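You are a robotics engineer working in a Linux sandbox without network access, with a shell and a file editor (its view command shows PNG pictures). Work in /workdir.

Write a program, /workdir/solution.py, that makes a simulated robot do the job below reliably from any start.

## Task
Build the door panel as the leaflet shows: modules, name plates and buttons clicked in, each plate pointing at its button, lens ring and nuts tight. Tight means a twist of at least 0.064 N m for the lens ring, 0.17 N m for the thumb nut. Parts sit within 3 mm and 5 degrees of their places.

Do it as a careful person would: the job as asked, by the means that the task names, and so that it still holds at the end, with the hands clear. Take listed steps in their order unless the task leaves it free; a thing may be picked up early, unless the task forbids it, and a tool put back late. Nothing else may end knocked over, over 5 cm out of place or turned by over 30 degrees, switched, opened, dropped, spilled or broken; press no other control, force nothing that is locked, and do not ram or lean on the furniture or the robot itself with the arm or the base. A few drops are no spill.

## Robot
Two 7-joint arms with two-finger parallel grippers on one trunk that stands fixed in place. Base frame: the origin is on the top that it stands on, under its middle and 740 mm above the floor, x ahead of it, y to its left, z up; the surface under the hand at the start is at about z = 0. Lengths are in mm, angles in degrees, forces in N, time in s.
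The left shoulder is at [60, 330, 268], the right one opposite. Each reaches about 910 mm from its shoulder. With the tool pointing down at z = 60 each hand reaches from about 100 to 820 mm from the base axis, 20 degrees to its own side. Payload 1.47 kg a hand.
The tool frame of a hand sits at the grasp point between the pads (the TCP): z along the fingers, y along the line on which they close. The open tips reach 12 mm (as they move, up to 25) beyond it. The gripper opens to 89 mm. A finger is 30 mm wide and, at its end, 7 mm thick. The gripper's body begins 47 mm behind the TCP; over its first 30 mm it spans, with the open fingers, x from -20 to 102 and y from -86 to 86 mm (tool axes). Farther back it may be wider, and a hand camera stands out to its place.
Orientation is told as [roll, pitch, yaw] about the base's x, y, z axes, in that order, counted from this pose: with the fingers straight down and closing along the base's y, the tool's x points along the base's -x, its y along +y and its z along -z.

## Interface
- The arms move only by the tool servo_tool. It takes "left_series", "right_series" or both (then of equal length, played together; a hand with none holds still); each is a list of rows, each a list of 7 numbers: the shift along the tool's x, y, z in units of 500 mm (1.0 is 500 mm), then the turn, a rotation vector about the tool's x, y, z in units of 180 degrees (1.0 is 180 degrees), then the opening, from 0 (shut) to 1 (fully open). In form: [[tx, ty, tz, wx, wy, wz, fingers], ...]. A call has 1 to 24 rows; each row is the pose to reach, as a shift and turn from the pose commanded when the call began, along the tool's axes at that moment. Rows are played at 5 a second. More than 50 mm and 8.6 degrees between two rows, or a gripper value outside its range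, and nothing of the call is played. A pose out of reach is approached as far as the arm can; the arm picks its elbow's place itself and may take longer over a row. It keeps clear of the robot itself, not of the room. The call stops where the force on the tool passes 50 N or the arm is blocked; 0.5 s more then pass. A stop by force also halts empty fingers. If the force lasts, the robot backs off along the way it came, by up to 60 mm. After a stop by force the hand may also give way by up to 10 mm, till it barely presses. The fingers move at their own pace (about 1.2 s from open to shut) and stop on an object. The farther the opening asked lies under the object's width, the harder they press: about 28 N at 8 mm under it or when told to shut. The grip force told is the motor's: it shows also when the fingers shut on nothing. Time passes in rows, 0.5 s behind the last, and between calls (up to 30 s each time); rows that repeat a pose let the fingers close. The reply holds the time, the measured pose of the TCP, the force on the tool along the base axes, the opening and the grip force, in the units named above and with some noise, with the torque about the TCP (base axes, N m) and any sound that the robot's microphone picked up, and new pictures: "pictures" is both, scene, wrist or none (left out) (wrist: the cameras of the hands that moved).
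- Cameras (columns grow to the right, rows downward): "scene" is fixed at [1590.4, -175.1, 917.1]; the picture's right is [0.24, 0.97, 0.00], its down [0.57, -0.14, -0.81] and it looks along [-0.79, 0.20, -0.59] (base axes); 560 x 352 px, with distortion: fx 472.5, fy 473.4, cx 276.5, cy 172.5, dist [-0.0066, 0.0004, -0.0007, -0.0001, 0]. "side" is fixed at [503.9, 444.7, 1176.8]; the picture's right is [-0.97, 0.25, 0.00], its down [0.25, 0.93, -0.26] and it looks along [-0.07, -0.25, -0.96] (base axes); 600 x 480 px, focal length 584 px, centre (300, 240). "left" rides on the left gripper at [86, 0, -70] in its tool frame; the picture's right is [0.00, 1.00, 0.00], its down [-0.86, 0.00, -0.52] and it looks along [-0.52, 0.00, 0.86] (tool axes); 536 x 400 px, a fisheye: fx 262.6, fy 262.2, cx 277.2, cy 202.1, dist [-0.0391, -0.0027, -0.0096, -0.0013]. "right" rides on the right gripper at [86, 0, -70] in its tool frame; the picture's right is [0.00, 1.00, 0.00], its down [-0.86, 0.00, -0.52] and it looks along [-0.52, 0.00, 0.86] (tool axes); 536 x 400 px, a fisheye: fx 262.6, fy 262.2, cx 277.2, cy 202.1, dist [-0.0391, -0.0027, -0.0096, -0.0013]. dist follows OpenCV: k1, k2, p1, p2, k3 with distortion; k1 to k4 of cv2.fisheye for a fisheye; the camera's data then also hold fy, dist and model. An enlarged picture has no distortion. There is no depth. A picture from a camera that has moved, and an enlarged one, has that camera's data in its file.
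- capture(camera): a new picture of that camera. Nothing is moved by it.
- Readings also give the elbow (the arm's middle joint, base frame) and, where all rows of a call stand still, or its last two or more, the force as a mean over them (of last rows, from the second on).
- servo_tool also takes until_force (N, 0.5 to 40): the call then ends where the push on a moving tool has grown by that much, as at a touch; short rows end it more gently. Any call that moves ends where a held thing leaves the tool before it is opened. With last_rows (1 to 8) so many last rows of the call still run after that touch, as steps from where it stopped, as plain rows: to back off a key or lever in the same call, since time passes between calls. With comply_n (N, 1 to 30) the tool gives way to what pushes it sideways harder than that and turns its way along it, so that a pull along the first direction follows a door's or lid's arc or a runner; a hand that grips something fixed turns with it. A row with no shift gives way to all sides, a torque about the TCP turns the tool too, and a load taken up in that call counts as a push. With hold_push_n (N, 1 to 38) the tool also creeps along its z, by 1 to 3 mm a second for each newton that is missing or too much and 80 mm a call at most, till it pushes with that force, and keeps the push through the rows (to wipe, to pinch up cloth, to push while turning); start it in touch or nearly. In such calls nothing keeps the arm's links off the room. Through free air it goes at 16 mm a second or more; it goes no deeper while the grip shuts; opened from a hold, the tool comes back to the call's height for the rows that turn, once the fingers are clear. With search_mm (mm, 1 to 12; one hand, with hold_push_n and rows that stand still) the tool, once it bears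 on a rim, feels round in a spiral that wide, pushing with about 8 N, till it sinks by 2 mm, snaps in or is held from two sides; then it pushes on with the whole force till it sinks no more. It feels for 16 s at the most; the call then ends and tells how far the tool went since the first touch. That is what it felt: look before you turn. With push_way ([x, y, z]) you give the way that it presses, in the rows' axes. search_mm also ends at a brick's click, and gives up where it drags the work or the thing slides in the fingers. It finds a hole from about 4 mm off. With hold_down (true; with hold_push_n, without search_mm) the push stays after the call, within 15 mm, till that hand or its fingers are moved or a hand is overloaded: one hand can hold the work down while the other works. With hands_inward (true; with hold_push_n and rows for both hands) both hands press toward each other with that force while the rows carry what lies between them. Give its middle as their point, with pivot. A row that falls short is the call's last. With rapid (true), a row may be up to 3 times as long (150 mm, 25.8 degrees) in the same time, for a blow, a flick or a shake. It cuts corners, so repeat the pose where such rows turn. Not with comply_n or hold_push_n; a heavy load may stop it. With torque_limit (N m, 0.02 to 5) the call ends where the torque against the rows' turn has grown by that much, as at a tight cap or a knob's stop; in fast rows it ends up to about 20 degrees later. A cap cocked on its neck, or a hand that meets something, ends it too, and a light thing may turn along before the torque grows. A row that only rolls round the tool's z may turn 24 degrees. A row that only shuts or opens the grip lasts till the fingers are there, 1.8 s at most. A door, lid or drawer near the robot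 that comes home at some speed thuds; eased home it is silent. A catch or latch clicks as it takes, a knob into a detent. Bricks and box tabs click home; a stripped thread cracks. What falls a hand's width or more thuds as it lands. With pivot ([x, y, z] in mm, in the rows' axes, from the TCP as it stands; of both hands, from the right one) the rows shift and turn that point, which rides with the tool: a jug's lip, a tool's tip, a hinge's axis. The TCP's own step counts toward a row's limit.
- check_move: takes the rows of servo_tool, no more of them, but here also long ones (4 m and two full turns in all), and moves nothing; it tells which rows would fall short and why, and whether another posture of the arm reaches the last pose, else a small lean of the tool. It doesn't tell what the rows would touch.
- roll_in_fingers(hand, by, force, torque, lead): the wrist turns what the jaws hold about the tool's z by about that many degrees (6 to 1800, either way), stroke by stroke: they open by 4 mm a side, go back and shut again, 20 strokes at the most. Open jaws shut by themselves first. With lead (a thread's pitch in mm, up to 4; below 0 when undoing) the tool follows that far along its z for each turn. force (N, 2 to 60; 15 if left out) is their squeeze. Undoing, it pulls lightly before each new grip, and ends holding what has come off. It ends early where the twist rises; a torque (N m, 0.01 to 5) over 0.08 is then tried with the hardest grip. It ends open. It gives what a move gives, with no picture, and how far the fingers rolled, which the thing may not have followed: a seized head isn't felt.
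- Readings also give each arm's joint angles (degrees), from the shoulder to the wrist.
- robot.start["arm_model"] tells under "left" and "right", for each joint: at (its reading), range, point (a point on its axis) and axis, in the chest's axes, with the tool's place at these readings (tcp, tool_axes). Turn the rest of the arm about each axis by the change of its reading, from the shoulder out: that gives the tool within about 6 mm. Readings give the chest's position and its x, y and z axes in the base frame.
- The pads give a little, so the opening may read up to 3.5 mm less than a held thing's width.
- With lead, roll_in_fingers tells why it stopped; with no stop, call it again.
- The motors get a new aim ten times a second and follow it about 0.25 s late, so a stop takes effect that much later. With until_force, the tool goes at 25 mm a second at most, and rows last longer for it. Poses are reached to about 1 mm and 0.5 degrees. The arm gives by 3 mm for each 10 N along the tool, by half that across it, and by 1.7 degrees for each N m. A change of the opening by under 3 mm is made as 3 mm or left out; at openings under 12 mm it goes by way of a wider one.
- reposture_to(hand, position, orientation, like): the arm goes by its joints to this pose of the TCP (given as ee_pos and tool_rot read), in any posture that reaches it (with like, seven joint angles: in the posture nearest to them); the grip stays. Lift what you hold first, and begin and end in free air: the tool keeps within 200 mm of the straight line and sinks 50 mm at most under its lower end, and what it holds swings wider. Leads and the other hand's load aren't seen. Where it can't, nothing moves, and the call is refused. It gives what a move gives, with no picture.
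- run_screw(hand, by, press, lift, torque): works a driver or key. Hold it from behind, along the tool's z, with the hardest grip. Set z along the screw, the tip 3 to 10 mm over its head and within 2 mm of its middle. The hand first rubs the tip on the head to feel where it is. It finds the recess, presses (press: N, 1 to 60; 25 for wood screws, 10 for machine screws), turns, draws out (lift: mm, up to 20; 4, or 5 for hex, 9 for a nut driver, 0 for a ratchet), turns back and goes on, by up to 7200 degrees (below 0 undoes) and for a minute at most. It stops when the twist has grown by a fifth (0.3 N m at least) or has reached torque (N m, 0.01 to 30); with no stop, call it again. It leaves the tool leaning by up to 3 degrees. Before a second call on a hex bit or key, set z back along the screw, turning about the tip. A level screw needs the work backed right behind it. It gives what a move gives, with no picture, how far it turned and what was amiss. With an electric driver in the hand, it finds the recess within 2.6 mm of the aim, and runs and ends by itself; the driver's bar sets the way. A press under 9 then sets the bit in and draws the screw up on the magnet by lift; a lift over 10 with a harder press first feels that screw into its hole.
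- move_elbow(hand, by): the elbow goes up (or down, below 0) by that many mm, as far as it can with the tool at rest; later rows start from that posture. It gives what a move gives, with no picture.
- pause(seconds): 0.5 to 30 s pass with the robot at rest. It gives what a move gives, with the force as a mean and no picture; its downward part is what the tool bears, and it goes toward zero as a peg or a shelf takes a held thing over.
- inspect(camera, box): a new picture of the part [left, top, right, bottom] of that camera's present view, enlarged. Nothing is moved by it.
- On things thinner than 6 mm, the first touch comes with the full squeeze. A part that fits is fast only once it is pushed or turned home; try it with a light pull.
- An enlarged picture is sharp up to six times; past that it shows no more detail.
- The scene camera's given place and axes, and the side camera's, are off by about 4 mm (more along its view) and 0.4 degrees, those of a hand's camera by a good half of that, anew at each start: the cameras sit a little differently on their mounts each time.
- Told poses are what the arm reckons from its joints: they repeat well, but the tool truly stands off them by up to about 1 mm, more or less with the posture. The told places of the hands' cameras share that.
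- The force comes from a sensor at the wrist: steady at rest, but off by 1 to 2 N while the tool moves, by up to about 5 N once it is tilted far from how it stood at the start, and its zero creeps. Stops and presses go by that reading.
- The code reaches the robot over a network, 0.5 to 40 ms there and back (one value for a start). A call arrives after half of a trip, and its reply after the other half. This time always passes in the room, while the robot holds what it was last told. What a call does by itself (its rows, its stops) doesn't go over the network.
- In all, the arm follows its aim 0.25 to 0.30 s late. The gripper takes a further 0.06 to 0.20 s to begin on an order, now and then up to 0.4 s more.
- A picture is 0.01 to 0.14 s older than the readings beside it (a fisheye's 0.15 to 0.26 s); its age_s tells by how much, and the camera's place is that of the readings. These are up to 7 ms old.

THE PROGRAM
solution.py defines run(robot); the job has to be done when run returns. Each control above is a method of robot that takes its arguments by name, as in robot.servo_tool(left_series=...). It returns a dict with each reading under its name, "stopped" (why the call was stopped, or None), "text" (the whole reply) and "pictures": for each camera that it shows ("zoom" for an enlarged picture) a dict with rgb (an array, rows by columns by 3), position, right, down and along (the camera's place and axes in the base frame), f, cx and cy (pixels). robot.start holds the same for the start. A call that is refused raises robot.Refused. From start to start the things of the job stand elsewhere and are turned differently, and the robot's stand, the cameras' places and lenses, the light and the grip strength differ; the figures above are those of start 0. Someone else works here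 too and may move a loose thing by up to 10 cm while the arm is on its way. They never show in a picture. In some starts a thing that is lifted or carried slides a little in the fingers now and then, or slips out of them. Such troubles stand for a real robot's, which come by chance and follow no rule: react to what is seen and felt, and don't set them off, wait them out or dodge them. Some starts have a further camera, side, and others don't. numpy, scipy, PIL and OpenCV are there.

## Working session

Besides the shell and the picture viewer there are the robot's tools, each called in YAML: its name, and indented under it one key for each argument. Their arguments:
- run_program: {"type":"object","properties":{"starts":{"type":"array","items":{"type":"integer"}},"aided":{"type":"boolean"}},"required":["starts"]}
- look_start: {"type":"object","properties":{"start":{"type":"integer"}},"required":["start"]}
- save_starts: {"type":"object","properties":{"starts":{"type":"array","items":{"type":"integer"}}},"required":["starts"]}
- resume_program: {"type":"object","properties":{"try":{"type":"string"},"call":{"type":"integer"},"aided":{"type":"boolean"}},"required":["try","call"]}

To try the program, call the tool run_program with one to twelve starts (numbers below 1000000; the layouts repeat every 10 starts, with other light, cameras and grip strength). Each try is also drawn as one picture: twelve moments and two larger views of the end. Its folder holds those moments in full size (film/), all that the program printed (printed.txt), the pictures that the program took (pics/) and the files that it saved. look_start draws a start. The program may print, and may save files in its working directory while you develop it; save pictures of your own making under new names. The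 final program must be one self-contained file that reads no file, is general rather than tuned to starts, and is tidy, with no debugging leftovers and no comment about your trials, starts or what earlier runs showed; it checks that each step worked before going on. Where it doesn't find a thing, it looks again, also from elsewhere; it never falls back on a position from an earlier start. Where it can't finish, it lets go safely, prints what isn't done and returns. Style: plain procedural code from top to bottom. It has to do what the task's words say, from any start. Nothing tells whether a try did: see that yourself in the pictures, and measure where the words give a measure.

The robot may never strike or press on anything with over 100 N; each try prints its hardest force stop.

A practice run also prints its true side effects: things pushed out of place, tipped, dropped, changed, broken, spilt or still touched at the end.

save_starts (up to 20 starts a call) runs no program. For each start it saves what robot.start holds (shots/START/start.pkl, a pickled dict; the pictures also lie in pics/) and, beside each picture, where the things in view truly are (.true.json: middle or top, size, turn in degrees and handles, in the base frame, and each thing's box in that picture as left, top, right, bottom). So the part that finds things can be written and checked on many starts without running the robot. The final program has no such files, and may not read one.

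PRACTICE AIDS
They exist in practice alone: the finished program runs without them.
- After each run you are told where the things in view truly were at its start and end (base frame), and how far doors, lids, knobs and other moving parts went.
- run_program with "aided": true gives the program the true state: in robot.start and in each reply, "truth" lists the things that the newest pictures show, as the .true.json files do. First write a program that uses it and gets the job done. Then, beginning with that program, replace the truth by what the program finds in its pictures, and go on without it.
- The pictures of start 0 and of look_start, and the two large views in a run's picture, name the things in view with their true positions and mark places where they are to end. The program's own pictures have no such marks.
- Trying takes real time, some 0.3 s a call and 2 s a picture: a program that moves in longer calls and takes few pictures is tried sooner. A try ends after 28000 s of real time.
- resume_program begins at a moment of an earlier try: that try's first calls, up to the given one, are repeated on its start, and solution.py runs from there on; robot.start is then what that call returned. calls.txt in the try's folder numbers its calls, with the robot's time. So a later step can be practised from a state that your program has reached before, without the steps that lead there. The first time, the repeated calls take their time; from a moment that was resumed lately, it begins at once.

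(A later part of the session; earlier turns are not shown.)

View /workdir/v/a.png

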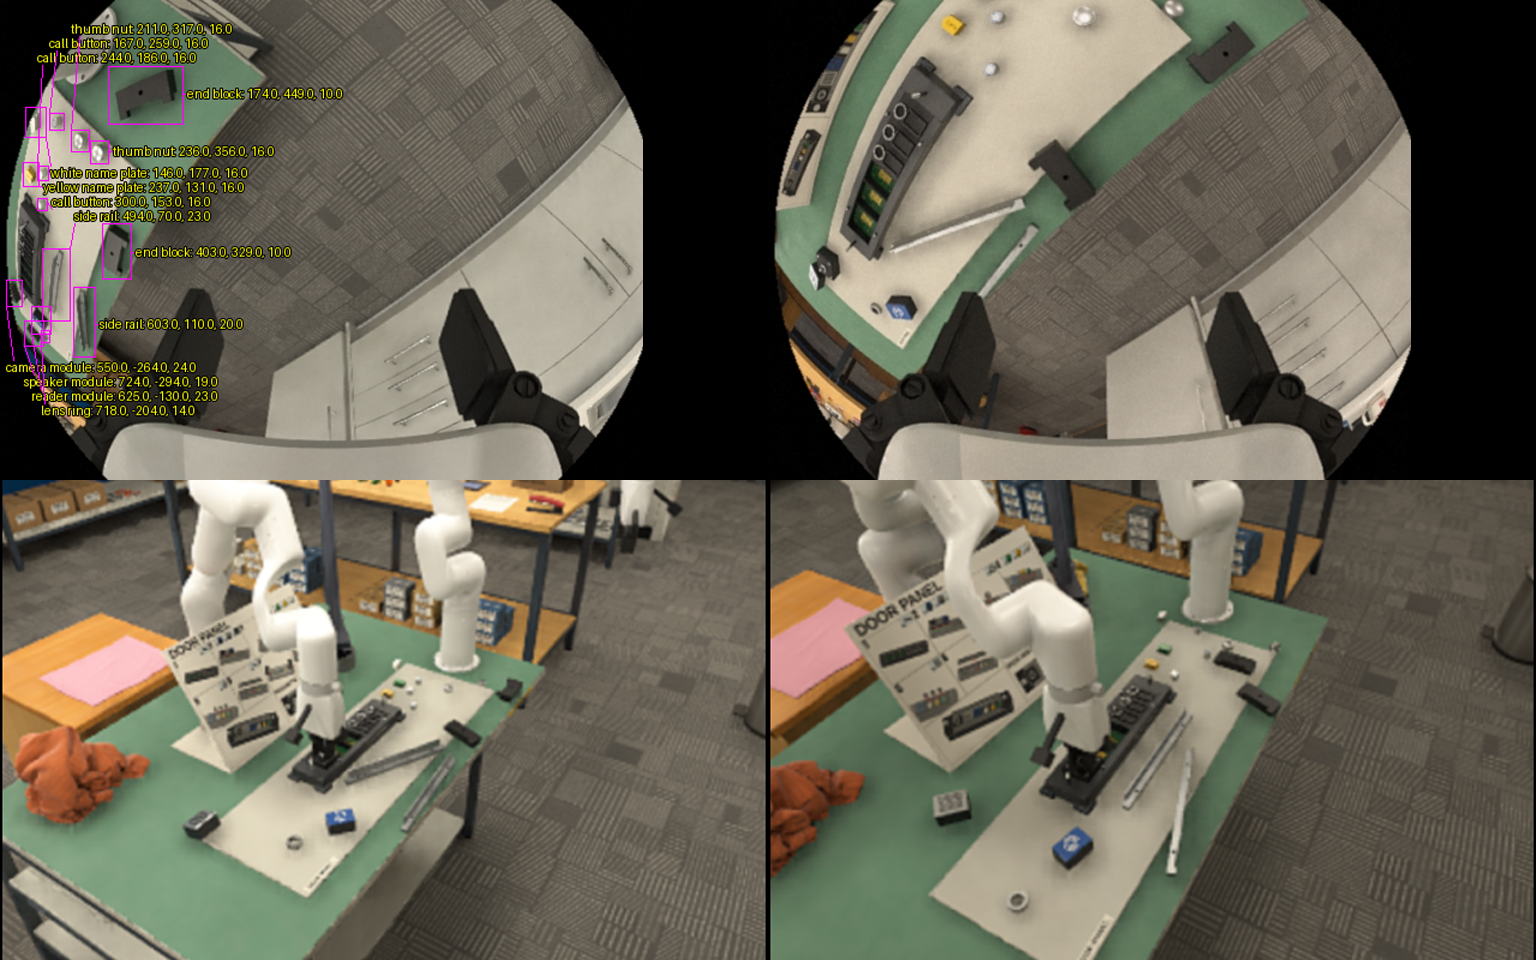

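```bash
cd /workdir && cat src/a_base.py src/b_models.py src/c_fit.py
```

```text
"""Builds the door panel: modules, lens ring, name plates, buttons, rails, end blocks, thumb nuts.

The hand cameras find every part by fitting its edges in several pictures. Each part is then
taken by the hand that reaches it, measured again between the fingers, set in, pressed or screwed
home, and checked. Lengths are in mm, angles in degrees, poses are 4 x 4 matrices.
"""
from contextlib import suppress
from functools import lru_cache
from itertools import combinations, product

import cv2
import numpy as np
from scipy import ndimage
from scipy.spatial.transform import Rotation


class Trouble(Exception):
    """A step did not go as planned."""


# ---------------------------------------------------------------- geometry
# Most of these take a stack of poses or points as well as a single one.

def vec(*values):
    return np.array(values, float)


def length(v):
    return np.linalg.norm(v, axis=-1)


def unit(v):
    return v / np.maximum(length(v), 1e-9)[..., None]


def wrap(angle):
    return (angle + 180) % 360 - 180


def heading(v):
    return np.degrees(np.arctan2(v[..., 1], v[..., 0]))


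def angle_between(a, b):
    return np.degrees(np.arccos(np.clip(np.sum(unit(a) * unit(b), -1), -1, 1)))


def pose(shift=(0, 0, 0), turn=(0, 0, 0)):
    """The pose with this origin and this rotation vector."""
    shift, turn = np.broadcast_arrays(np.asarray(shift, float), np.asarray(turn, float))
    T = np.zeros((*shift.shape[:-1], 4, 4))
    T[..., :3, :3] = Rotation.from_rotvec(np.radians(turn).reshape(-1, 3)).as_matrix().reshape(*shift.shape, 3)
    T[..., :3, 3], T[..., 3, 3] = shift, 1
    return T


def pose_of_axes(x, y, z, origin):
    T = np.eye(4)
    T[:3] = np.array([x, y, z, origin], float).T
    T[:3, :3] = Rotation.from_matrix(T[:3, :3]).as_matrix()
    return T


def spin(angle):
    return pose(turn=np.multiply.outer(angle, UP))


def lifted(T, height):
    return pose(np.multiply.outer(height, UP)) @ T


def inverse(T):
    return np.linalg.inv(T)


def apply(T, points):
    points = np.asarray(points, float)
    origin = T[..., :3, 3] if points.ndim == 1 else T[..., None, :3, 3]
    return points @ np.swapaxes(T[..., :3, :3], -1, -2) + origin


def turn_of(T):
    return np.degrees(Rotation.from_matrix(T[..., :3, :3].reshape(-1, 3, 3)).as_rotvec()).reshape(*T.shape[:-2], 3)


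def turn_onto(a, b):
    """The shortest rotation vector that brings direction a onto b."""
    return unit(np.cross(a, b + vec(0, 1e-7, 0))) * angle_between(a, b)[..., None]


def turned_about(T, point, turn):
    return pose(point, turn) @ pose(-np.asarray(point)) @ T


UP = vec(0, 0, 1)
DOWN = pose(turn=(0, 180, 0))


# ---------------------------------------------------------------- shapes
# A body is a list of edge samples and a list of convex solids. An edge sample is a row: point,
# tangent, the normals of the two faces that meet there, polarity (1: brighter on the left,
# -1: darker, 0: unknown), whether it shows only as a contour, and weight.

def edge(a, b, normal, other, polarity=0, contour=0, weight=1.0, step=2.5):
    a, b = np.asarray(a, float), np.asarray(b, float)
    count = max(1, round(length(b - a) / step))
    return [[*(a + (b - a) * (k + 0.5) / count), *unit(b - a), *normal, *other, polarity, contour, weight]
            for k in range(count)]


def circle(x, y, z, radius, polarity=0, wall=False, facing=1, weight=1.0):
    """A level circle: the rim of a cylinder's wall, or else a mark or a hole."""
    outs = spin(np.linspace(0, 360, max(12, round(2.8 * radius)), endpoint=False))[:, :3, 0]
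    return [[*(vec(x, y, z) + radius * out), *np.cross(UP, out), *(facing * UP), *(out if wall else facing * UP),
             polarity, 0, weight] for out in outs]


def rectangle(x0, x1, y0, y1):
    return [(x0, y0), (x1, y0), (x1, y1), (x0, y1)]


def outline(corners, z, polarity=0, weight=1.0, step=2.5):
    return [row for a, b in zip(corners, corners[1:] + corners[:1])
            for row in edge((*a, z), (*b, z), UP, UP, polarity, 0, weight, step)]


def solid(corners, z0, z1):
    """A convex prism as its planes (normal, offset) and its corner points."""
    a = np.array([(*c, 0) for c in corners], float)
    normals = unit(np.cross(np.roll(a, -1, 0) - a, UP))
    planes = np.r_[np.c_[normals, np.sum(normals * a, 1)], [[0, 0, 1, z1], [0, 0, -1, -z0]]]
    return dict(planes=planes, corners=np.r_[a + z0 * UP, a + z1 * UP])


def prism(corners, z0, z1, bevel=0.0, step=2.5):
    body = solid(corners, z0, z1)
    rows, count, inset = [], len(corners), bevel / 2
    for k in range(count):
        a, b = vec(*corners[k], 0), vec(*corners[(k + 1) % count], 0)
        normal, before = body["planes"][k, :3], body["planes"][(k - 1) % count, :3]
        for z, face in ((z1 - inset, UP), (z0 + inset, -UP)):
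            shift = z * UP - inset * normal
            rows += edge(a + shift, b + shift, face, normal, step=step)
        a = a - inset * (normal + before)
        rows += edge(a + z0 * UP, a + z1 * UP, normal, before, step=step)
    return rows, [body]


def box(x0, x1, y0, y1, z0, z1, bevel=0.0, step=2.5):
    return prism(rectangle(x0, x1, y0, y1), z0, z1, bevel, step)


def post(x, y, radius, z0, z1):
    return solid([(x, y) + radius * out for out in spin(np.arange(0, 360, 30))[:, :2, 0]], z0, z1)


def cylinder(x, y, radius, z0, z1, step=2.5):
    rows = circle(x, y, z1, radius, wall=True) + circle(x, y, z0, radius, wall=True, facing=-1)
    outs = spin(np.arange(0, 361, 10))[:, :3, 0]
    for a, b in zip(outs, outs[1:]):
        foot = vec(x, y, 0) + radius * unit(a + b)
        rows += edge(foot + z0 * UP, foot + z1 * UP, a, b, contour=1, step=step)
    return rows, [post(x, y, radius, z0, z1)]


def moved(body, T):
    rows, R = np.array(body[0]), T[:3, :3]
    rows[:, :12] = np.c_[apply(T, rows[:, :3]), (rows[:, 3:12].reshape(-1, 3) @ R.T).reshape(-1, 9)]
    return list(rows), [dict(corners=apply(T, s["corners"]), planes=np.c_[
        s["planes"][:, :3] @ R.T, s["planes"][:, 3] + s["planes"][:, :3] @ R.T @ T[:3, 3]]) for s in body[1]]


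def shape(bodies, marks=(), extra=()):
    """Bodies joined, with marks that only show and extra solids that only take room."""
    solids = [s for _, group in bodies for s in group] + list(extra)
    rims = np.array([row for rows, _ in bodies for row in rows])
    corners = np.concatenate([s["corners"] for s in solids])
    low, high, cores = corners.min(0), corners.max(0), [s["corners"].mean(0) for s in solids]
    return dict(edges=np.array([*rims, *marks]), solids=solids, corners=corners, middle=(low + high) / 2,
                size=high - low, points=np.r_[corners, cores, rims[rims[:, 13] == 0, :3][::2]])


def distance(solids, points):
    """How far each point is from the solids, negative inside: exact for boxes, else rather less."""
    result = np.inf
    for s in solids:
        over = points @ s["planes"][:, :3].T - s["planes"][:, 3]
        far = over.max(-1)
        result = np.minimum(result, np.where(far > 0, length(np.maximum(over, 0)), far) if over.shape[-1] == 6 else far)
    return result


def tip_reach(gap):
    """How far the finger tips reach beyond the TCP."""
    return np.interp(gap, (0, 15, 30, 50, 70, 89), (24.7, 25.6, 25.3, 23.3, 18.9, 12.6))


@lru_cache(maxsize=None)
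def hand_shape(narrow, wide):
    """The room that a hand takes while its fingers go between two openings."""
    tip, bodies = tip_reach(narrow), []
    for side, (half, near, far, front, back) in product((-1, 1), FINGER):
        ys = sorted((side * (narrow / 2 + near), side * (wide / 2 + far)))
        bodies.append(box(-half, half, *ys, tip - back, tip - front, step=2.5 if front < 20 else 8))
    return shape(bodies + [box(*limits, step=10) for limits in HAND_BODY] + [prism(HAND_SECTION, -165, -80, step=10)])


def module_shape(half, bodies, marks):
    return shape([box(-half, half, -27, 27, 0, 29.4)] + bodies, marks)


FINGER = ((15.8, 0, 7, 0, 40), (8.5, 7, 14.5, 7, 40), (15, 3, 19, 40, 75), (10, 19, 48, 52, 100))
HAND_BODY = ((-25, 30, -54, 54, -80, -47), (-56, -39, -17, 17, -123, -82), (39, 110, -16, 16, -125, -66))
HAND_SECTION = [(39, -32), (39, 32), (18, 54), (-18, 54), (-39, 32), (-39, -32), (-18, -54), (18, -54)]

MAT_TOP, PANEL_TOP = 8.0, 30.0
BAYS = {"camera": -101.0, "speaker": -49.0, "reader": -5.0}
ROWS = {"white": 38.0, "yellow": 72.0, "green": 106.0}
PLATE_Y, BUTTON_Y, RAIL_Y, PIN_X, PIN_Y, STUD_X = -10.9, 17.1, 35.0, 90.0, 34.5, 144.0
PINS = list(product((-PIN_X, PIN_X), (-PIN_Y, PIN_Y)))
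FRAMES = [rectangle(x - 9.5, x + 9.5, PLATE_Y - 15.7, PLATE_Y + 15.7) for x in ROWS.values()]

SHAPES = {
    "camera": module_shape(25.9, [cylinder(0, 0, 9.5, 29.4, 35)], circle(0, 0, 36, 5.8, -1, weight=2) + [
        row for x, y in product((-19, 19), (-20, 20)) for row in circle(x, y, 30, 1.9, 1)]),
    "speaker": module_shape(22, [], [
        row for x in range(-15, 16, 5) for row in outline(rectangle(x - 1.1, x + 1.1, -19, 19), 30.3, -1, step=5)]),
    "reader": module_shape(18, [], [
        row for r in (3.9, 7.9, 11.9) for row in circle(0, 0, 30, r, -1) + circle(0, 0, 30, r + 1.2, 1)]),
    "ring": shape([cylinder(0, 0, 14.5, 0, 11)],
                  circle(0, 0, 11, 10.5, weight=1.5) + circle(0, 0, 0, 10.5, facing=-1, weight=1.5)),
    "plate": shape([box(-9, 9, -15, 15, 0, 5.9, 0.2), prism([(-9, -15), (9, -15), (9, 8), (0, 15), (-9, 8)], 5.9, 15)]),
    "button": shape([cylinder(0, 0, 7.95, 0.5, 15)],
                    circle(0, 0, 16.1, 4.95) + circle(0, 0, 16.1, 5.9) + circle(0, 0, 16.1, 6.9, weight=0.5)),
    "rail": shape([box(-127, 127, -7, 7, 0, 10.2, 0.6, 5), box(-117, 117, 4, 7, 10.2, 30.1, 0.7, 5)],
                  [row for x in (-PIN_X, PIN_X) for row in circle(x, -0.5, 10, 3.25, -1, weight=3)
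                   + circle(x, -0.5, 0, 3.25, 1, facing=-1, weight=3)]),
    "block": shape([box(-16, 16, -42, 42, 0, 20, 0.4), box(-25.2, -16, 29, 42, 10.3, 20, 0.3),
                    box(-25.2, -16, -42, -29, 10.3, 20, 0.3)],
                   circle(0, 0, 20, 3.7, -1, weight=2) + circle(0, 0, 0, 3.7, 1, facing=-1, weight=2)),
    "nut": shape([cylinder(0, 0, 11.5, 4.8, 14.9), cylinder(0, 0, 7.1, 0, 4.8)], circle(0, 0, 0, 3.2, 1, facing=-1),
                 [post(0, 0, 5, 14, 16)]),
    "panel": shape([box(-159.6, 159.6, -42.2, 42.2, 0, PANEL_TOP, 0.5, 4)],
                   outline(rectangle(-128.9, 128.9, -28.75, 28.75), PANEL_TOP, -1, step=4)
                   + [row for x in ROWS.values() for row in circle(x, BUTTON_Y, 36, 8.75, -1, weight=2)
                      + circle(x, BUTTON_Y, 36, 10.2, 1, weight=2)]
                   + [row for corners in FRAMES for row in outline(corners, 35.1, -1, 0.5)]
                   + [row for x, y in PINS for row in circle(x, y, 38, 1.2, 1)]
                   + [row for x in (-STUD_X, STUD_X) for row in cylinder(x, 0, 2.95, 32, 58)[0] if row[13]],
                   [solid(rectangle(26, 118, -29, 28), PANEL_TOP, 35.3)]
                   + [solid(rectangle(x - 19, x + 19, -51, 51), 0, 16) for x in (-151, 151)]
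                   + [post(x, y, 2.5, PANEL_TOP, 38) for x, y in PINS]
                   + [post(x, 0, 3, PANEL_TOP, 60) for x in (-STUD_X, STUD_X)]),
    "mat": shape([box(-400, 400, -185, 85, -MAT_TOP, 0, step=10)]),
    "leaflet": shape([box(-210, 210, 0, 302, -3, 0, step=8),
                      moved(box(-210, 210, 0, 190, -4, 0, step=8), pose((0, 0, -2), (-60, 0, 0)))],
                     outline(rectangle(8.8, 192.8, 21.8, 70.4), 0, -1, step=5)
                     + outline(rectangle(-201, 0, 8.8, 96.4), 0, weight=0.5, step=8)
                     + outline(rectangle(-101, 101, 96.4, 184.8), 0, weight=0.5, step=8)),
    "table": shape([box(-2000, 2000, -2000, 2000, -200, 0, step=4000)]),
    "trunk": shape([box(-130, 58, -27, 27, 60, 90, step=5), box(-260, -35, -35, 35, 90, 700, step=20),
                    cylinder(0, 0, 50, 0, 60, 100)]),
    "column": shape([cylinder(0, 0, 64, 0, 15, 100), cylinder(0, 0, 50, 15, 330, 400),
                     box(-115, -45, -30, 30, 0, 110, step=20)]),
}
# A rail's long edges look much the same either way round: its ends and holes have to tell.
SHAPES["rail"]["edges"][:, 14] = np.where(np.abs(SHAPES["rail"]["edges"][:, 3]) > 0.999, 0.3, 2.5)
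SHAPES["station"] = shape([(SHAPES[kind]["edges"], SHAPES[kind]["solids"]) for kind in ("panel", "mat")])

# For each kind: the turn about its z after which it looks the same (0: round), and the directions
# in its frame that can point up when it lies on a top.
SIDES = [(1, 0, 0), (0, 1, 0)]
PERIOD = dict(camera=180, speaker=180, reader=180, ring=0, plate=360, button=0, rail=360, block=360, nut=0, panel=360)
RESTS = dict.fromkeys(BAYS, [UP, -UP] + SIDES) | dict(
    ring=[UP, SIDES[1]], button=[UP, -UP, SIDES[1]], nut=[UP, -UP, SIDES[1]], panel=[UP],
    plate=[UP, -UP, (-1, 0, 0)] + SIDES, block=[UP, -UP, (-1, 0, 0)] + SIDES, rail=[UP, (0, -1, 0), (0, 0.87, -0.49)])
LARGE, SMALL = (*BAYS, "rail", "block"), ("ring", "plate", "button", "nut")


# ---------------------------------------------------------------- fitting shapes to pictures
# A view is an enlarged hand picture with its lens data, the tool's pose and the
# hand's name. MOUNT holds each camera's pose on its tool.

MOUNT = {}


def make_view(picture, hand, tool, gap):
    rgb = picture["rgb"].astype(np.float32)
    red, green, blue = rgb[..., 0], rgb[..., 1], rgb[..., 2]
    colour = cv2.GaussianBlur(np.dstack([(red + green + blue) / 3, 0.6 * (red - green),
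                                         0.3 * (red + green) - 0.6 * blue]), (0, 0), 1.1)
    gx, gy = (cv2.Sobel(colour, cv2.CV_32F, *d, ksize=3) / 8 for d in ((1, 0), (0, 1)))
    grain = np.percentile(np.sqrt(np.sum(gx ** 2 + gy ** 2, 2))[::4, ::4], 25)
    fingers = hand_shape(round(gap), round(gap))["solids"][:2 * len(FINGER)]
    return dict(rgb=picture["rgb"], colour=colour, grain=grain, hand=hand, tool=tool, fingers=fingers, f=picture["f"],
                centre=vec(picture["cx"], picture["cy"]))


def eye(view):
    return view["tool"] @ MOUNT[view["hand"]]


def project(view, points):
    local = apply(inverse(eye(view)), points)
    return view["centre"] + view["f"] * local[..., :2] / np.maximum(local[..., 2:], 1)


def in_picture(view, pixels, margin=3):
    return np.all((pixels > margin) & (pixels < np.array(view["rgb"].shape[1::-1]) - 1 - margin), -1)


def sample(image, pixels):
    flat = pixels.reshape(len(pixels), -1, 2).astype(np.float32)
    values = cv2.remap(image, flat, None, cv2.INTER_LINEAR, borderMode=cv2.BORDER_REPLICATE)
    return values.reshape(*pixels.shape[:-1], *image.shape[2:])


def hidden(solids, points, origin, shrink):
    """Whether the solids, shrunk a little, lie between the points and the origin."""
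    result = np.zeros(len(points), bool)
    for s in solids:
        normals, offsets = s["planes"][:, :3], s["planes"][:, 3:]
        room, beyond = offsets - shrink - normals @ points.T, offsets - shrink - normals @ origin[:, None]
        share = room / (room - beyond + 1e-9)
        enter, leave = np.where(room < beyond, share, 0).max(0), np.where(room > beyond, share, 1).min(0)
        result |= np.maximum(enter, 0) < np.minimum(leave, 1)
    return result


def seen(view, points, others=()):
    """Whether points are in the picture and not behind the fingers or other things."""
    origin = eye(view)[:3, 3]
    visible = in_picture(view, project(view, points))
    for solids, T in [(view["fingers"], view["tool"]), *((o["form"]["solids"], o["pose"]) for o in others)]:
        back = inverse(T)
        visible[visible] &= ~hidden(solids, apply(back, points[visible]), apply(back, origin), 0.3)
    return visible


def facing_edges(edges, origin, least):
    """The edge samples that lie on a face turned toward the origin, or on the contour."""
    sight = unit(origin - edges[:, :3])
    first, second = np.sum(sight * edges[:, 6:9], 1), np.sum(sight * edges[:, 9:12], 1)
    return edges[np.where(edges[:, 13] > 0, first * second < 0, np.maximum(first, second) > least)]


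def visible_edges(form, T, view, others=()):
    origin = apply(inverse(T), eye(view)[:3, 3])
    edges = facing_edges(form["edges"], origin, 0.1)
    edges = edges[seen(view, apply(T, edges[:, :3]), others)]
    return edges[~hidden(form["solids"], edges[:, :3], origin, 0.5)]


def edge_profiles(edges, T, view, reach):
    """The strength (0 to 1) of the picture's edges across each edge sample, within reach mm."""
    points = apply(T, edges[:, :3])
    pixels = project(view, points)
    along = unit(project(view, points + 0.1 * edges[:, 3:6] @ T[:3, :3].T) - pixels)
    left = np.c_[along[:, 1], -along[:, 0]]
    scale = view["f"] / np.linalg.norm(points.mean(0) - eye(view)[:3, 3])
    span = max(reach * scale, 1.2)
    offsets = np.linspace(-1, 1, 2 * int(np.clip(1.5 * span, 4, 20)) + 1) * 1.5 * span
    grid = pixels[:, None] + offsets[:, None] * left[:, None]
    slide = max(0.6 * scale, 1)
    behind, here, ahead = (sample(view["colour"], grid + k * slide * along[:, None]) for k in (-1, 0, 1))
    across = np.gradient(behind + here + ahead, axis=1) / (3 * (offsets[1] - offsets[0]))
    skew = (ahead - behind) / (2 * slide)
    strength = np.maximum(np.linalg.norm(across, axis=2) - 1.5 * np.linalg.norm(skew, axis=2) - view["grain"], 0)
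    strength[edges[:, 12:13] * across[..., 0] < 0] = 0
    return points, left, offsets, span, strength


def nearest_edges(edges, T, view, reach):
    """For each edge sample, the offset in pixels to the likeliest edge and the trust in it."""
    points, left, offsets, span, strength = edge_profiles(edges, T, view, reach)
    before, here, after = strength[:, :-2], strength[:, 1:-1], strength[:, 2:]
    trust = here / (here + 1 + 1.5 * view["grain"]) * ((here >= before) & (here > after))
    merit = trust * np.exp(-0.5 * (offsets[1:-1] / span) ** 2)
    row, best = np.arange(len(edges)), np.argmax(merit, 1)
    a, b, c = before[row, best], here[row, best], after[row, best]
    offset = offsets[1:-1][best] + (offsets[1] - offsets[0]) * 0.5 * (c - a) / np.maximum(2 * b - a - c, 1e-6)
    return points, left, offset, span, trust[row, best]


def edge_score(form, T, views, others=(), tolerance=0.6):
    """The share (0 to 1) of the shape's visible edges that the views show, less what chance would give."""
    found = total = 0.0
    for view in views:
        edges = visible_edges(form, T, view, others)
        if len(edges):
            for shift, share in ((0, 0), 1), ((3.3, 3.3), -0.25), ((3.3, -3.3), -0.25):
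                _, _, offset, span, trust = nearest_edges(edges, pose(tolerance * vec(*shift, 0)) @ T, view, tolerance)
                found += share * np.sum(edges[:, 14] * trust * np.exp(-0.5 * np.minimum(offset / span, 5) ** 2))
            total += np.sum(edges[:, 14])
    return found / (total + 8)


def fit(form, start, views, slack, reaches, others=(), mount_of=None):
    """Moves a shape from its start pose until its edges lie on those in the views.

    slack is the likely error of the start: three shifts of the shape's middle and three turns,
    along the shape's own axes. reaches are the distances searched, round by round. With mount_of,
    that hand's camera mount is fitted too.
    """
    T = start.copy()
    centre = pose(form["middle"])
    stiffness = 1 / np.r_[slack[:3], np.radians(slack[3:]), 2, 2, 2, np.radians([0.4] * 3)] ** 2
    mount_start = MOUNT[mount_of].copy() if mount_of else None
    for count, reach in enumerate(reaches):
        blocks, errors, weights = [], [], []
        if count % 3 == 0:
            visible = [visible_edges(form, T, view, others) for view in views]
        for view, edges in zip(views, visible):
            if len(edges) < 4:
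                continue
            points, left, offset, span, trust = nearest_edges(edges, T, view, reach)
            E = eye(view)
            local = apply(inverse(E), points)
            pull = np.c_[left, -np.sum(left * local[:, :2], 1) / local[:, 2]]
            own = pull @ E[:3, :3].T @ T[:3, :3]
            block = np.c_[own, np.cross(edges[:, :3] - form["middle"], own), -pull, -np.cross(local, pull)]
            blocks.append(block * np.repeat((1, view["hand"] == mount_of), 6))
            errors.append(offset * local[:, 2] / view["f"])
            weights.append(trust * edges[:, 14])
        if not blocks:
            break
        J, error, weight = np.concatenate(blocks), np.concatenate(errors), np.concatenate(weights)
        drifts = [inverse(start @ centre) @ T @ centre, inverse(mount_start) @ MOUNT[mount_of] if mount_of else pose()]
        drift = np.concatenate([np.r_[d[:3, 3], np.radians(turn_of(d))] for d in drifts])
        step = np.zeros(12)
        for width in (reach, reach / 2, reach / 3, reach / 3):
            w = weight / (1 + ((error - J @ step) / width) ** 2) ** 2 / (0.6 + reach) ** 2
            step = np.linalg.solve(J.T @ (J * w[:, None]) + np.diag(stiffness), J.T @ (w * error) - stiffness * drift)
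        T = T @ centre @ pose(step[:3], np.degrees(step[3:6])) @ inverse(centre)
        if mount_of:
            MOUNT[mount_of] = MOUNT[mount_of] @ pose(step[6:9], np.degrees(step[9:]))
    return T
```

```bash
cd /workdir && cat src/d_arm.py src/e_room.py src/f_move.py
```

```text
# ---------------------------------------------------------------- the arms

HANDS = ("left", "right")
OTHER = {"left": "right", "right": "left"}
MIRROR = {"left": -1, "right": 1}
ELBOWS = (0, -25, 25, -50, 50, -115, -135, -155)  # beyond 90, the shoulder's housing goes to the outer side
ARM = {}


def learn_arm(hand, start):
    model = start["arm_model"][hand]
    chest = pose_of_axes(*start["chest axes"], start["chest position"])
    points = apply(chest, model["point"])
    ARM[hand] = dict(at=np.array(model["at"]), range=np.array(model["range"]), points=points, shoulder=points[1],
                     axes=unit(np.array(model["axis"]) @ chest[:3, :3].T),
                     tcp=chest @ pose_of_axes(*model["tool_axes"], model["tcp"]))


def forward(hand, joints):
    """The joints' points and axes and the tool's pose, for each row of joint angles."""
    arm = ARM[hand]
    steps = pose(arm["points"], arm["axes"] * (joints - arm["at"])[..., None]) @ pose(-arm["points"])
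    for k in range(1, 7):
        steps[:, k] = steps[:, k - 1] @ steps[:, k]
    points, axes = ((steps[..., :3, :3] @ arm[key][..., None])[..., 0] for key in ("points", "axes"))
    return points + steps[..., :3, 3], axes, steps[:, 6] @ arm["tcp"]


def solve(hand, poses, joints, free, rounds):
    """Joint angles for the tool poses, from the given ones on, and how far they miss."""
    for _ in range(rounds):
        points, axes, T = forward(hand, joints)
        error = np.c_[poses[:, :3, 3] - T[:, :3, 3], 300 * np.radians(turn_of(poses @ inverse(T)))]
        J = np.concatenate([np.cross(axes, T[:, None, :3, 3] - points), 300 * axes], 2) * free[:, None]
        step = np.degrees(J @ np.linalg.solve(np.swapaxes(J, 1, 2) @ J + 50 * np.eye(6), error[..., None]))[..., 0]
        joints = joints + step / np.maximum(np.abs(step).max(1, keepdims=True) / 30, 1)
    return joints, length(error)


def polar(hand, T):
    """A tool pose as bearing, distance and height from the shoulder, and its lean and facing there."""
    out = T[..., :3, 3] - ARM[hand]["shoulder"] * (1, 1, 0)
    local = spin(-heading(out)) @ T
    lean = turn_onto(-UP, local[..., :3, 2])
    facing = heading((pose(turn=-lean) @ local)[..., :3, 0])
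    return np.stack([heading(out), length(out[..., :2]), out[..., 2], lean[..., 0], lean[..., 1], facing], -1)


def from_polar(hand, p):
    p = np.asarray(p, float)
    shift, lean = p[..., [1, 0, 2]] * (1, 0, 1), p[..., 3:6] * (1, 1, 0)
    foot = pose(ARM[hand]["shoulder"] * (1, 1, 0))
    return foot @ spin(p[..., 0]) @ pose(shift, lean) @ spin(p[..., 5] + 180) @ DOWN


def posture(hand, poses, elbow):
    """The joint angles for each tool pose with the elbow swung by this angle, and how far they miss."""
    p = polar(hand, poses)
    joints = np.tile(vec(0, 15 if abs(elbow) < 90 else -15, elbow, 110, 0, 55, 0), (len(poses), 1))
    joints[:, 0], joints[:, 6] = MIRROR[hand] * p[:, 0] - elbow, -MIRROR[hand] * p[:, 5]
    return solve(hand, poses, joints, vec(1, 1, 0, 1, 1, 1, 1), 12)


def arm_balls(hand, joints):
    """Balls that fill the arm, from its column to the wrist: centres and radii."""
    points, axes, T = forward(hand, joints)
    shoulder, top, elbow, wrist, flange = (points[:, k] for k in (1, 2, 3, 5, 6))
    side, hinge, nod = (MIRROR[hand] * axes[:, k] for k in (1, 3, 5))
    upper, fore, z = unit(top - shoulder), MIRROR[hand] * axes[:, 4], T[:, :3, 2]
    knee = wrist - fore * np.sum(fore * (wrist - elbow), 1, keepdims=True)
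    links = ((shoulder - 220 * UP, shoulder - 90 * UP, 52), (shoulder - 25 * side, shoulder + 65 * side, 56),
             (shoulder + 60 * side + 75 * upper, shoulder + 20 * side + 150 * upper, 68),
             (shoulder + 180 * upper, top - 30 * upper, 50), (elbow + 20 * hinge, elbow - 65 * hinge, 62),
             (0.4 * elbow + 0.6 * knee - 50 * hinge + 50 * fore, knee + 130 * fore, 50),
             (knee + 170 * fore, wrist - 60 * fore, 42), (wrist - 45 * nod, wrist + 45 * nod, 42),
             (flange - 110 * z, flange + 60 * z, 44))
    shares = np.linspace(0, 1, 4)
    return (np.stack([a + (b - a) * s for a, b, _ in links for s in shares], 1),
            np.repeat([radius for *_, radius in links], len(shares)))


# ---------------------------------------------------------------- what stands where
# A thing has a name, a kind, a shape and a pose. While a hand holds it, "hand" names that hand
# and "hold" is the tool's pose in the thing's frame.

THINGS = []
ARM_MARGIN = dict(leaflet=4, trunk=8, panel=8, table=35)


def add_thing(name, kind, T):
    THINGS.append(dict(name=name, kind=kind, form=SHAPES[kind], pose=T, hand=None, hold=None, done=False))
    return THINGS[-1]


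def things_of(*kinds):
    return [thing for thing in THINGS if thing["kind"] in kinds]


def resting(*but):
    """The things that no hand holds, without the given ones."""
    return [thing for thing in THINGS if not thing["hand"] and not any(thing is other for other in but)]


def held(hand):
    return next((thing for thing in THINGS if thing["hand"] == hand), None)


def centre(thing):
    return apply(thing["pose"], thing["form"]["middle"])


def clearance(form, poses, things, far=25.0):
    """The least distance of a shape from the things in each of its poses, up to far."""
    room = np.full(len(poses), far, float)
    for thing in things:
        other, relative = thing["form"], inverse(thing["pose"]) @ poses
        spread = apply(relative, form["corners"]) - other["middle"]
        outside = np.maximum(spread.min(1), -spread.max(1)) - other["size"] / 2
        near = np.flatnonzero((outside.max(1) < room) & (room > -3))
        if len(near):
            inward = distance(other["solids"], apply(relative[near], form["points"])).min(1)
            outward = distance(form["solids"], apply(inverse(relative[near]), other["points"])).min(1)
            room[near] = np.minimum(room[near], np.minimum(inward, outward))
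    return room


def arm_ease(hand, joints, miss):
    """How much room the arm has in each posture: to its joints' limits, to itself and to tall things."""
    low, high = ARM[hand]["range"].T
    ease = np.minimum(joints - low, high - joints).min(1) - 5
    ease = np.minimum(ease, np.minimum(joints[:, 3] - 38, joints[:, 5] - 4))  # elbow and wrist stay bent
    balls, radii = arm_balls(hand, joints)
    apart = length(balls[:, :12, None] - balls[:, None, 24:]) - radii[:12, None] - radii[24:]
    ease = np.minimum(ease, apart.min((1, 2)))
    for thing in things_of(*ARM_MARGIN):
        if not thing["hand"]:
            room = distance(thing["form"]["solids"], apply(inverse(thing["pose"]), balls[:, 4:])) - radii[4:]
            ease = np.minimum(ease, room.min(1) - ARM_MARGIN[thing["kind"]])
    return np.where(miss < 1, ease, -100)


def strain(joints, ease):
    """A cost for postures with little room left, a swung elbow, or the wrist rolled far or nearly straight."""
    return (np.maximum(12 - ease, 0) / 6 + np.abs(joints[:, 2]) / 70 + np.maximum(np.abs(joints[:, 6]) - 110, 0) / 25
            + np.maximum(30 - joints[:, 5], 0) / 15)


def best_posture(hand, poses):
    """For each tool pose the joint angles with the least strain, and that strain (infinite if there are none)."""
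    best, least = np.zeros((len(poses), 7)), np.full(len(poses), np.inf)
    hopeful = length(apply(poses, (0, 0, -230)) - ARM[hand]["shoulder"]) < 720
    for elbow in ELBOWS:
        todo = np.flatnonzero(hopeful & (least > abs(elbow) / 70 + 0.3))
        if len(todo):
            joints, miss = posture(hand, poses[todo], elbow)
            ease = arm_ease(hand, joints, miss)
            cost = np.where(ease > 0, strain(joints, ease), np.inf)
            better = cost < least[todo]
            best[todo[better]], least[todo[better]] = joints[better], cost[better]
    return best, least


# ---------------------------------------------------------------- moving and taking pictures

STATE = {}
OPENING = {}
LENS = {}
FULL_GAP, PARTS_TOP = 88.8, 45.0
PARKED = {"left": (65, 380, 380, 0, 0, 0), "right": (8, 290, 430, 0, 0, 0)}


def order(control, **arguments):
    try:
        reply = getattr(STATE["robot"], control)(**arguments)
    except STATE["robot"].Refused as refusal:
        raise Trouble(f"{control} was refused: {refusal}")
    STATE.update(reply, clicks=STATE["clicks"] + ("snap" in reply["text"]))
    return reply


def tool(hand):
    turn = Rotation.from_euler("xyz", STATE[hand + "_tool_rot"], degrees=True).as_rotvec()
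    return pose(STATE[hand + "_ee_pos"], np.degrees(turn)) @ DOWN


def gap(hand):
    return STATE[hand + "_finger_gap"]


def joints_of(hand):
    return np.array([STATE[hand + "_joint angles"]])


def series(hand, poses):
    steps = inverse(tool(hand)) @ np.array(poses)
    turns, fingers = turn_of(steps), np.full(len(steps), np.clip(OPENING[hand] / FULL_GAP, 0, 1))
    for before, turn in zip(turns, turns[1:]):
        if length(turn - before) > 180:
            turn -= 360 * unit(turn)
    return {hand + "_series": np.c_[steps[:, :3, 3] / 500, turns / 180, fingers].tolist()}


def play(hand, poses, **options):
    """Plays tool poses as rows of one call, and keeps track of what the hand holds."""
    reply = order("servo_tool", **series(hand, poses), **options)
    thing = held(hand)
    if thing:
        thing["pose"] = tool(hand) @ inverse(thing["hold"])
        if gap(hand) < thing["width"] - min(5, thing["width"] / 2):
            thing.update(hand=None, lost=True)
            raise Trouble(f"the {thing['name']} slipped out of the fingers")
    return reply


def set_fingers(hand, opening):
    OPENING[hand] = opening
    return play(hand, [tool(hand)])


def follow(hand, poses):
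    """Goes through poses in free air."""
    poses = list(poses)
    for _ in range(len(poses) // 22 + 4):
        stop = play(hand, poses[:22])["stopped"]
        if stop and "left the tool" not in stop:
            raise Trouble(f"the {hand} hand was {stop}")
        apart = [length(T[:3, 3] - tool(hand)[:3, 3]) + 5 * length(turn_of(T @ inverse(tool(hand)))) for T in poses[:22]]
        poses = poses[np.argmin(apart) if stop else 22:]
        if not poses:
            return
    raise Trouble(f"the {hand} hand keeps stopping")


def line(A, B, step):
    """Poses on the straight way from A to B."""
    shift, turn = B[:3, 3] - A[:3, 3], turn_of(B @ inverse(A))
    count = int(max(length(shift) / step, length(turn) / 7)) + 1
    return [pose(shift * k / count) @ turned_about(A, A[:3, 3], turn * k / count) for k in range(1, count + 1)]


def glide(hand, T, step=30):
    follow(hand, line(tool(hand), T, step) + [T])


def settle(hand, T, tolerance):
    """Takes up what is left between the tool and its aim."""
    for _ in range(3):
        if length(tool(hand)[:3, 3] - T[:3, 3]) < tolerance and length(turn_of(T @ inverse(tool(hand)))) < tolerance:
            break
        glide(hand, T)


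def touch(hand, T, force, step=5):
    """Goes straight toward T, and tells whether the tool met something on the way."""
    for _ in range(3):
        stop = play(hand, line(tool(hand), T, step)[:24], until_force=force)["stopped"]
        if not stop or "left the tool" not in stop:
            break
    return bool(stop)


def reposture(hand, T, joints):
    """Takes the arm by its joints to this tool pose, in this posture."""
    angles = Rotation.from_matrix((T @ DOWN)[:3, :3]).as_euler("xyz", degrees=True)
    order("reposture_to", hand=hand, position=T[:3, 3].tolist(), orientation=angles.tolist(), like=joints.tolist())


def swing(hand, stops, fine):
    """Tool poses through polar stops, in steps that servo_tool takes, each cut into so many parts."""
    poses = []
    for a, b in zip(stops, stops[1:]):
        probe = from_polar(hand, np.linspace(a, b, 9))
        shifts, turns = length(np.diff(probe[:, :3, 3], axis=0)), length(turn_of(probe[1:] @ inverse(probe[:-1])))
        count = int(8 * max(shifts.max() / 44, turns.max() / 7.5)) + 1
        poses += list(from_polar(hand, np.linspace(a, b, count * fine + 1)[1:]))
    return np.array(poses)


def hand_room(hand, poses):
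    """The room around the hand and what it holds in each pose; parts may lie anywhere on the table."""
    thing, narrow = held(hand), round(min(gap(hand), OPENING[hand]))
    bodies = [(thing["form"], poses @ inverse(thing["hold"]))] if thing else []
    bodies.append((hand_shape(narrow, round(max(gap(hand), OPENING[hand]))), poses))
    return np.min([np.minimum(clearance(form, T, resting()), apply(T, form["corners"])[..., 2].min(1) - PARTS_TOP)
                   for form, T in bodies], 0)


def ways(hand, target):
    """The rows of ways to the target on which the hand touches nothing, the lowest first."""
    a, b = polar(hand, tool(hand)), polar(hand, target)
    a[5] += 360 * round((-MIRROR[hand] * joints_of(hand)[0, 6] - a[5]) / 360)
    margin = min(12, *hand_room(hand, np.array([tool(hand), target]))) - 1.5
    for rise, pull in [(None, 0), *product((0, 30, 70, 130, 210, 300), (0, 0.8))]:
        ups = [] if rise is None else [p + (0, 0, max(a[2], b[2]) + rise - p[2], 0, 0, 0) for p in (a, b)]
        for up, p in zip(ups, (a, b)):
            up[1] += np.clip(np.clip(p[1], 330, 560) - p[1], *(pull * (up[2] - p[2]) * vec(-1, 1)))
        if hand_room(hand, swing(hand, [a, *ups, b], 3)).min() >= margin:
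            yield swing(hand, [a, *ups, b], 1)


def posture_costs(hand, starts, miss, poses):
    """What it costs to bring the arm into each of these postures and to follow the poses from there."""
    now, here = joints_of(hand), tool(hand)
    steps = [(joints, miss) for joints in np.linspace(now, starts, 9)]
    for T in poses:
        steps.append(solve(hand, np.tile(T, (len(starts), 1, 1)), steps[-1][0], np.ones(7), 4))
    ease = arm_ease(hand, *map(np.concatenate, zip(*steps))).reshape(len(steps), -1)
    costs = strain(steps[-1][0], ease[9:].min(0)) + np.abs(starts - now).max(1) / 200
    costs[ease.min(0) < min(0, ease[0, 0]) - 2] = np.inf
    for k in np.flatnonzero(costs < costs[0]):
        swept = forward(hand, np.linspace(now[0], starts[k], 9))[2]
        if hand_room(hand, swept @ inverse(swept[0]) @ here).min() < min(5, hand_room(hand, here[None])[0] - 3):
            costs[k] = np.inf
    return costs


def set_elbow(hand, poses):
    """Swings the elbow, if need be, so that the arm can follow these poses; tells whether it can."""
    elbows = list(ELBOWS)
    for reluctance in (0.8, 20, 20, np.inf):
        options = [(joints_of(hand), [0])] + [posture(hand, tool(hand)[None], elbow) for elbow in elbows]
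        starts, miss = map(np.concatenate, zip(*options))
        costs = posture_costs(hand, starts, miss, poses) + np.r_[0, [reluctance] * len(elbows)]
        best = np.argmin(costs)
        if best == 0:
            return costs[0] < np.inf
        del elbows[best - 1]
        with suppress(Trouble):
            reposture(hand, tool(hand), starts[best])
    return False


def in_reach(hand, poses):
    some = np.unique(np.linspace(0, len(poses) - 1, 24).round().astype(int))
    return "every row is in reach" in order("check_move", **series(hand, poses[some]))["text"]


def travel(hand, target, opening=None, alone=True):
    """Goes to the target, clear of everything; tells whether there was a way."""
    if alone:
        park(OTHER[hand])
    before = OPENING[hand]
    OPENING[hand] = before if opening is None else opening
    for poses in ways(hand, target):
        if set_elbow(hand, poses) and in_reach(hand, poses):
            follow(hand, [*poses, target, target])
            return True
    OPENING[hand] = before
    return False


def go(hand, target, opening=None, alone=True):
    """Goes to the target, if need be by way of a pose in which the arm can change its posture freely."""
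    if travel(hand, target, opening, alone):
        return
    here, there = polar(hand, tool(hand)), polar(hand, target)
    for way in ((there[0], 440, 220), (here[0], 440, 220), (20 * MIRROR[hand], 500, 320)):
        if travel(hand, from_polar(hand, (*way, 0, 0, there[5])), None, alone):
            if travel(hand, target, opening, alone):
                return
    raise Trouble(f"the {hand} hand finds no free way")


def park(hand):
    target = from_polar(hand, PARKED[hand])
    if length(tool(hand)[:3, 3] - target[:3, 3]) > 30:
        go(hand, target, alone=False)


def photo(hand, points, border=0):
    """An enlarged picture of these points from the hand's camera."""
    lens, local = LENS[hand], apply(inverse(tool(hand) @ MOUNT[hand]), points)
    off = np.radians(angle_between(local, UP))
    bent = off * np.polyval([*lens["dist"][::-1], 1], off ** 2)
    size = np.array(lens["rgb"].shape[1::-1]) - 1
    pixels = np.clip((lens["cx"], lens["cy"]) + lens["f"] * bent[:, None] * unit(local[:, :2]), 0, size)
    half = int(np.clip(np.ptp(pixels, axis=0).max() / 2 + lens["f"] * border / length(local).mean(), 40, 150))
    u, v = np.clip((pixels.min(0) + pixels.max(0)) / 2, half, size - half).astype(int).tolist()
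    picture = order("inspect", camera=hand, box=[u - half, v - half, u + half, v + half])["pictures"]["zoom"]
    return make_view(picture, hand, tool(hand), gap(hand))


def begin(robot):
    STATE.update(robot.start, robot=robot, clicks=0)
    THINGS.clear()
    add_thing("table", "table", pose())
    add_thing("trunk", "trunk", pose())
    for hand in HANDS:
        learn_arm(hand, robot.start)
        add_thing(hand + " arm", "column", pose(ARM[hand]["shoulder"] * (1, 1, 0)))
        LENS[hand], OPENING[hand] = robot.start["pictures"][hand], FULL_GAP
        MOUNT[hand] = inverse(tool(hand)) @ pose_of_axes(*(LENS[hand][k] for k in ("right", "down", "along", "position")))
```

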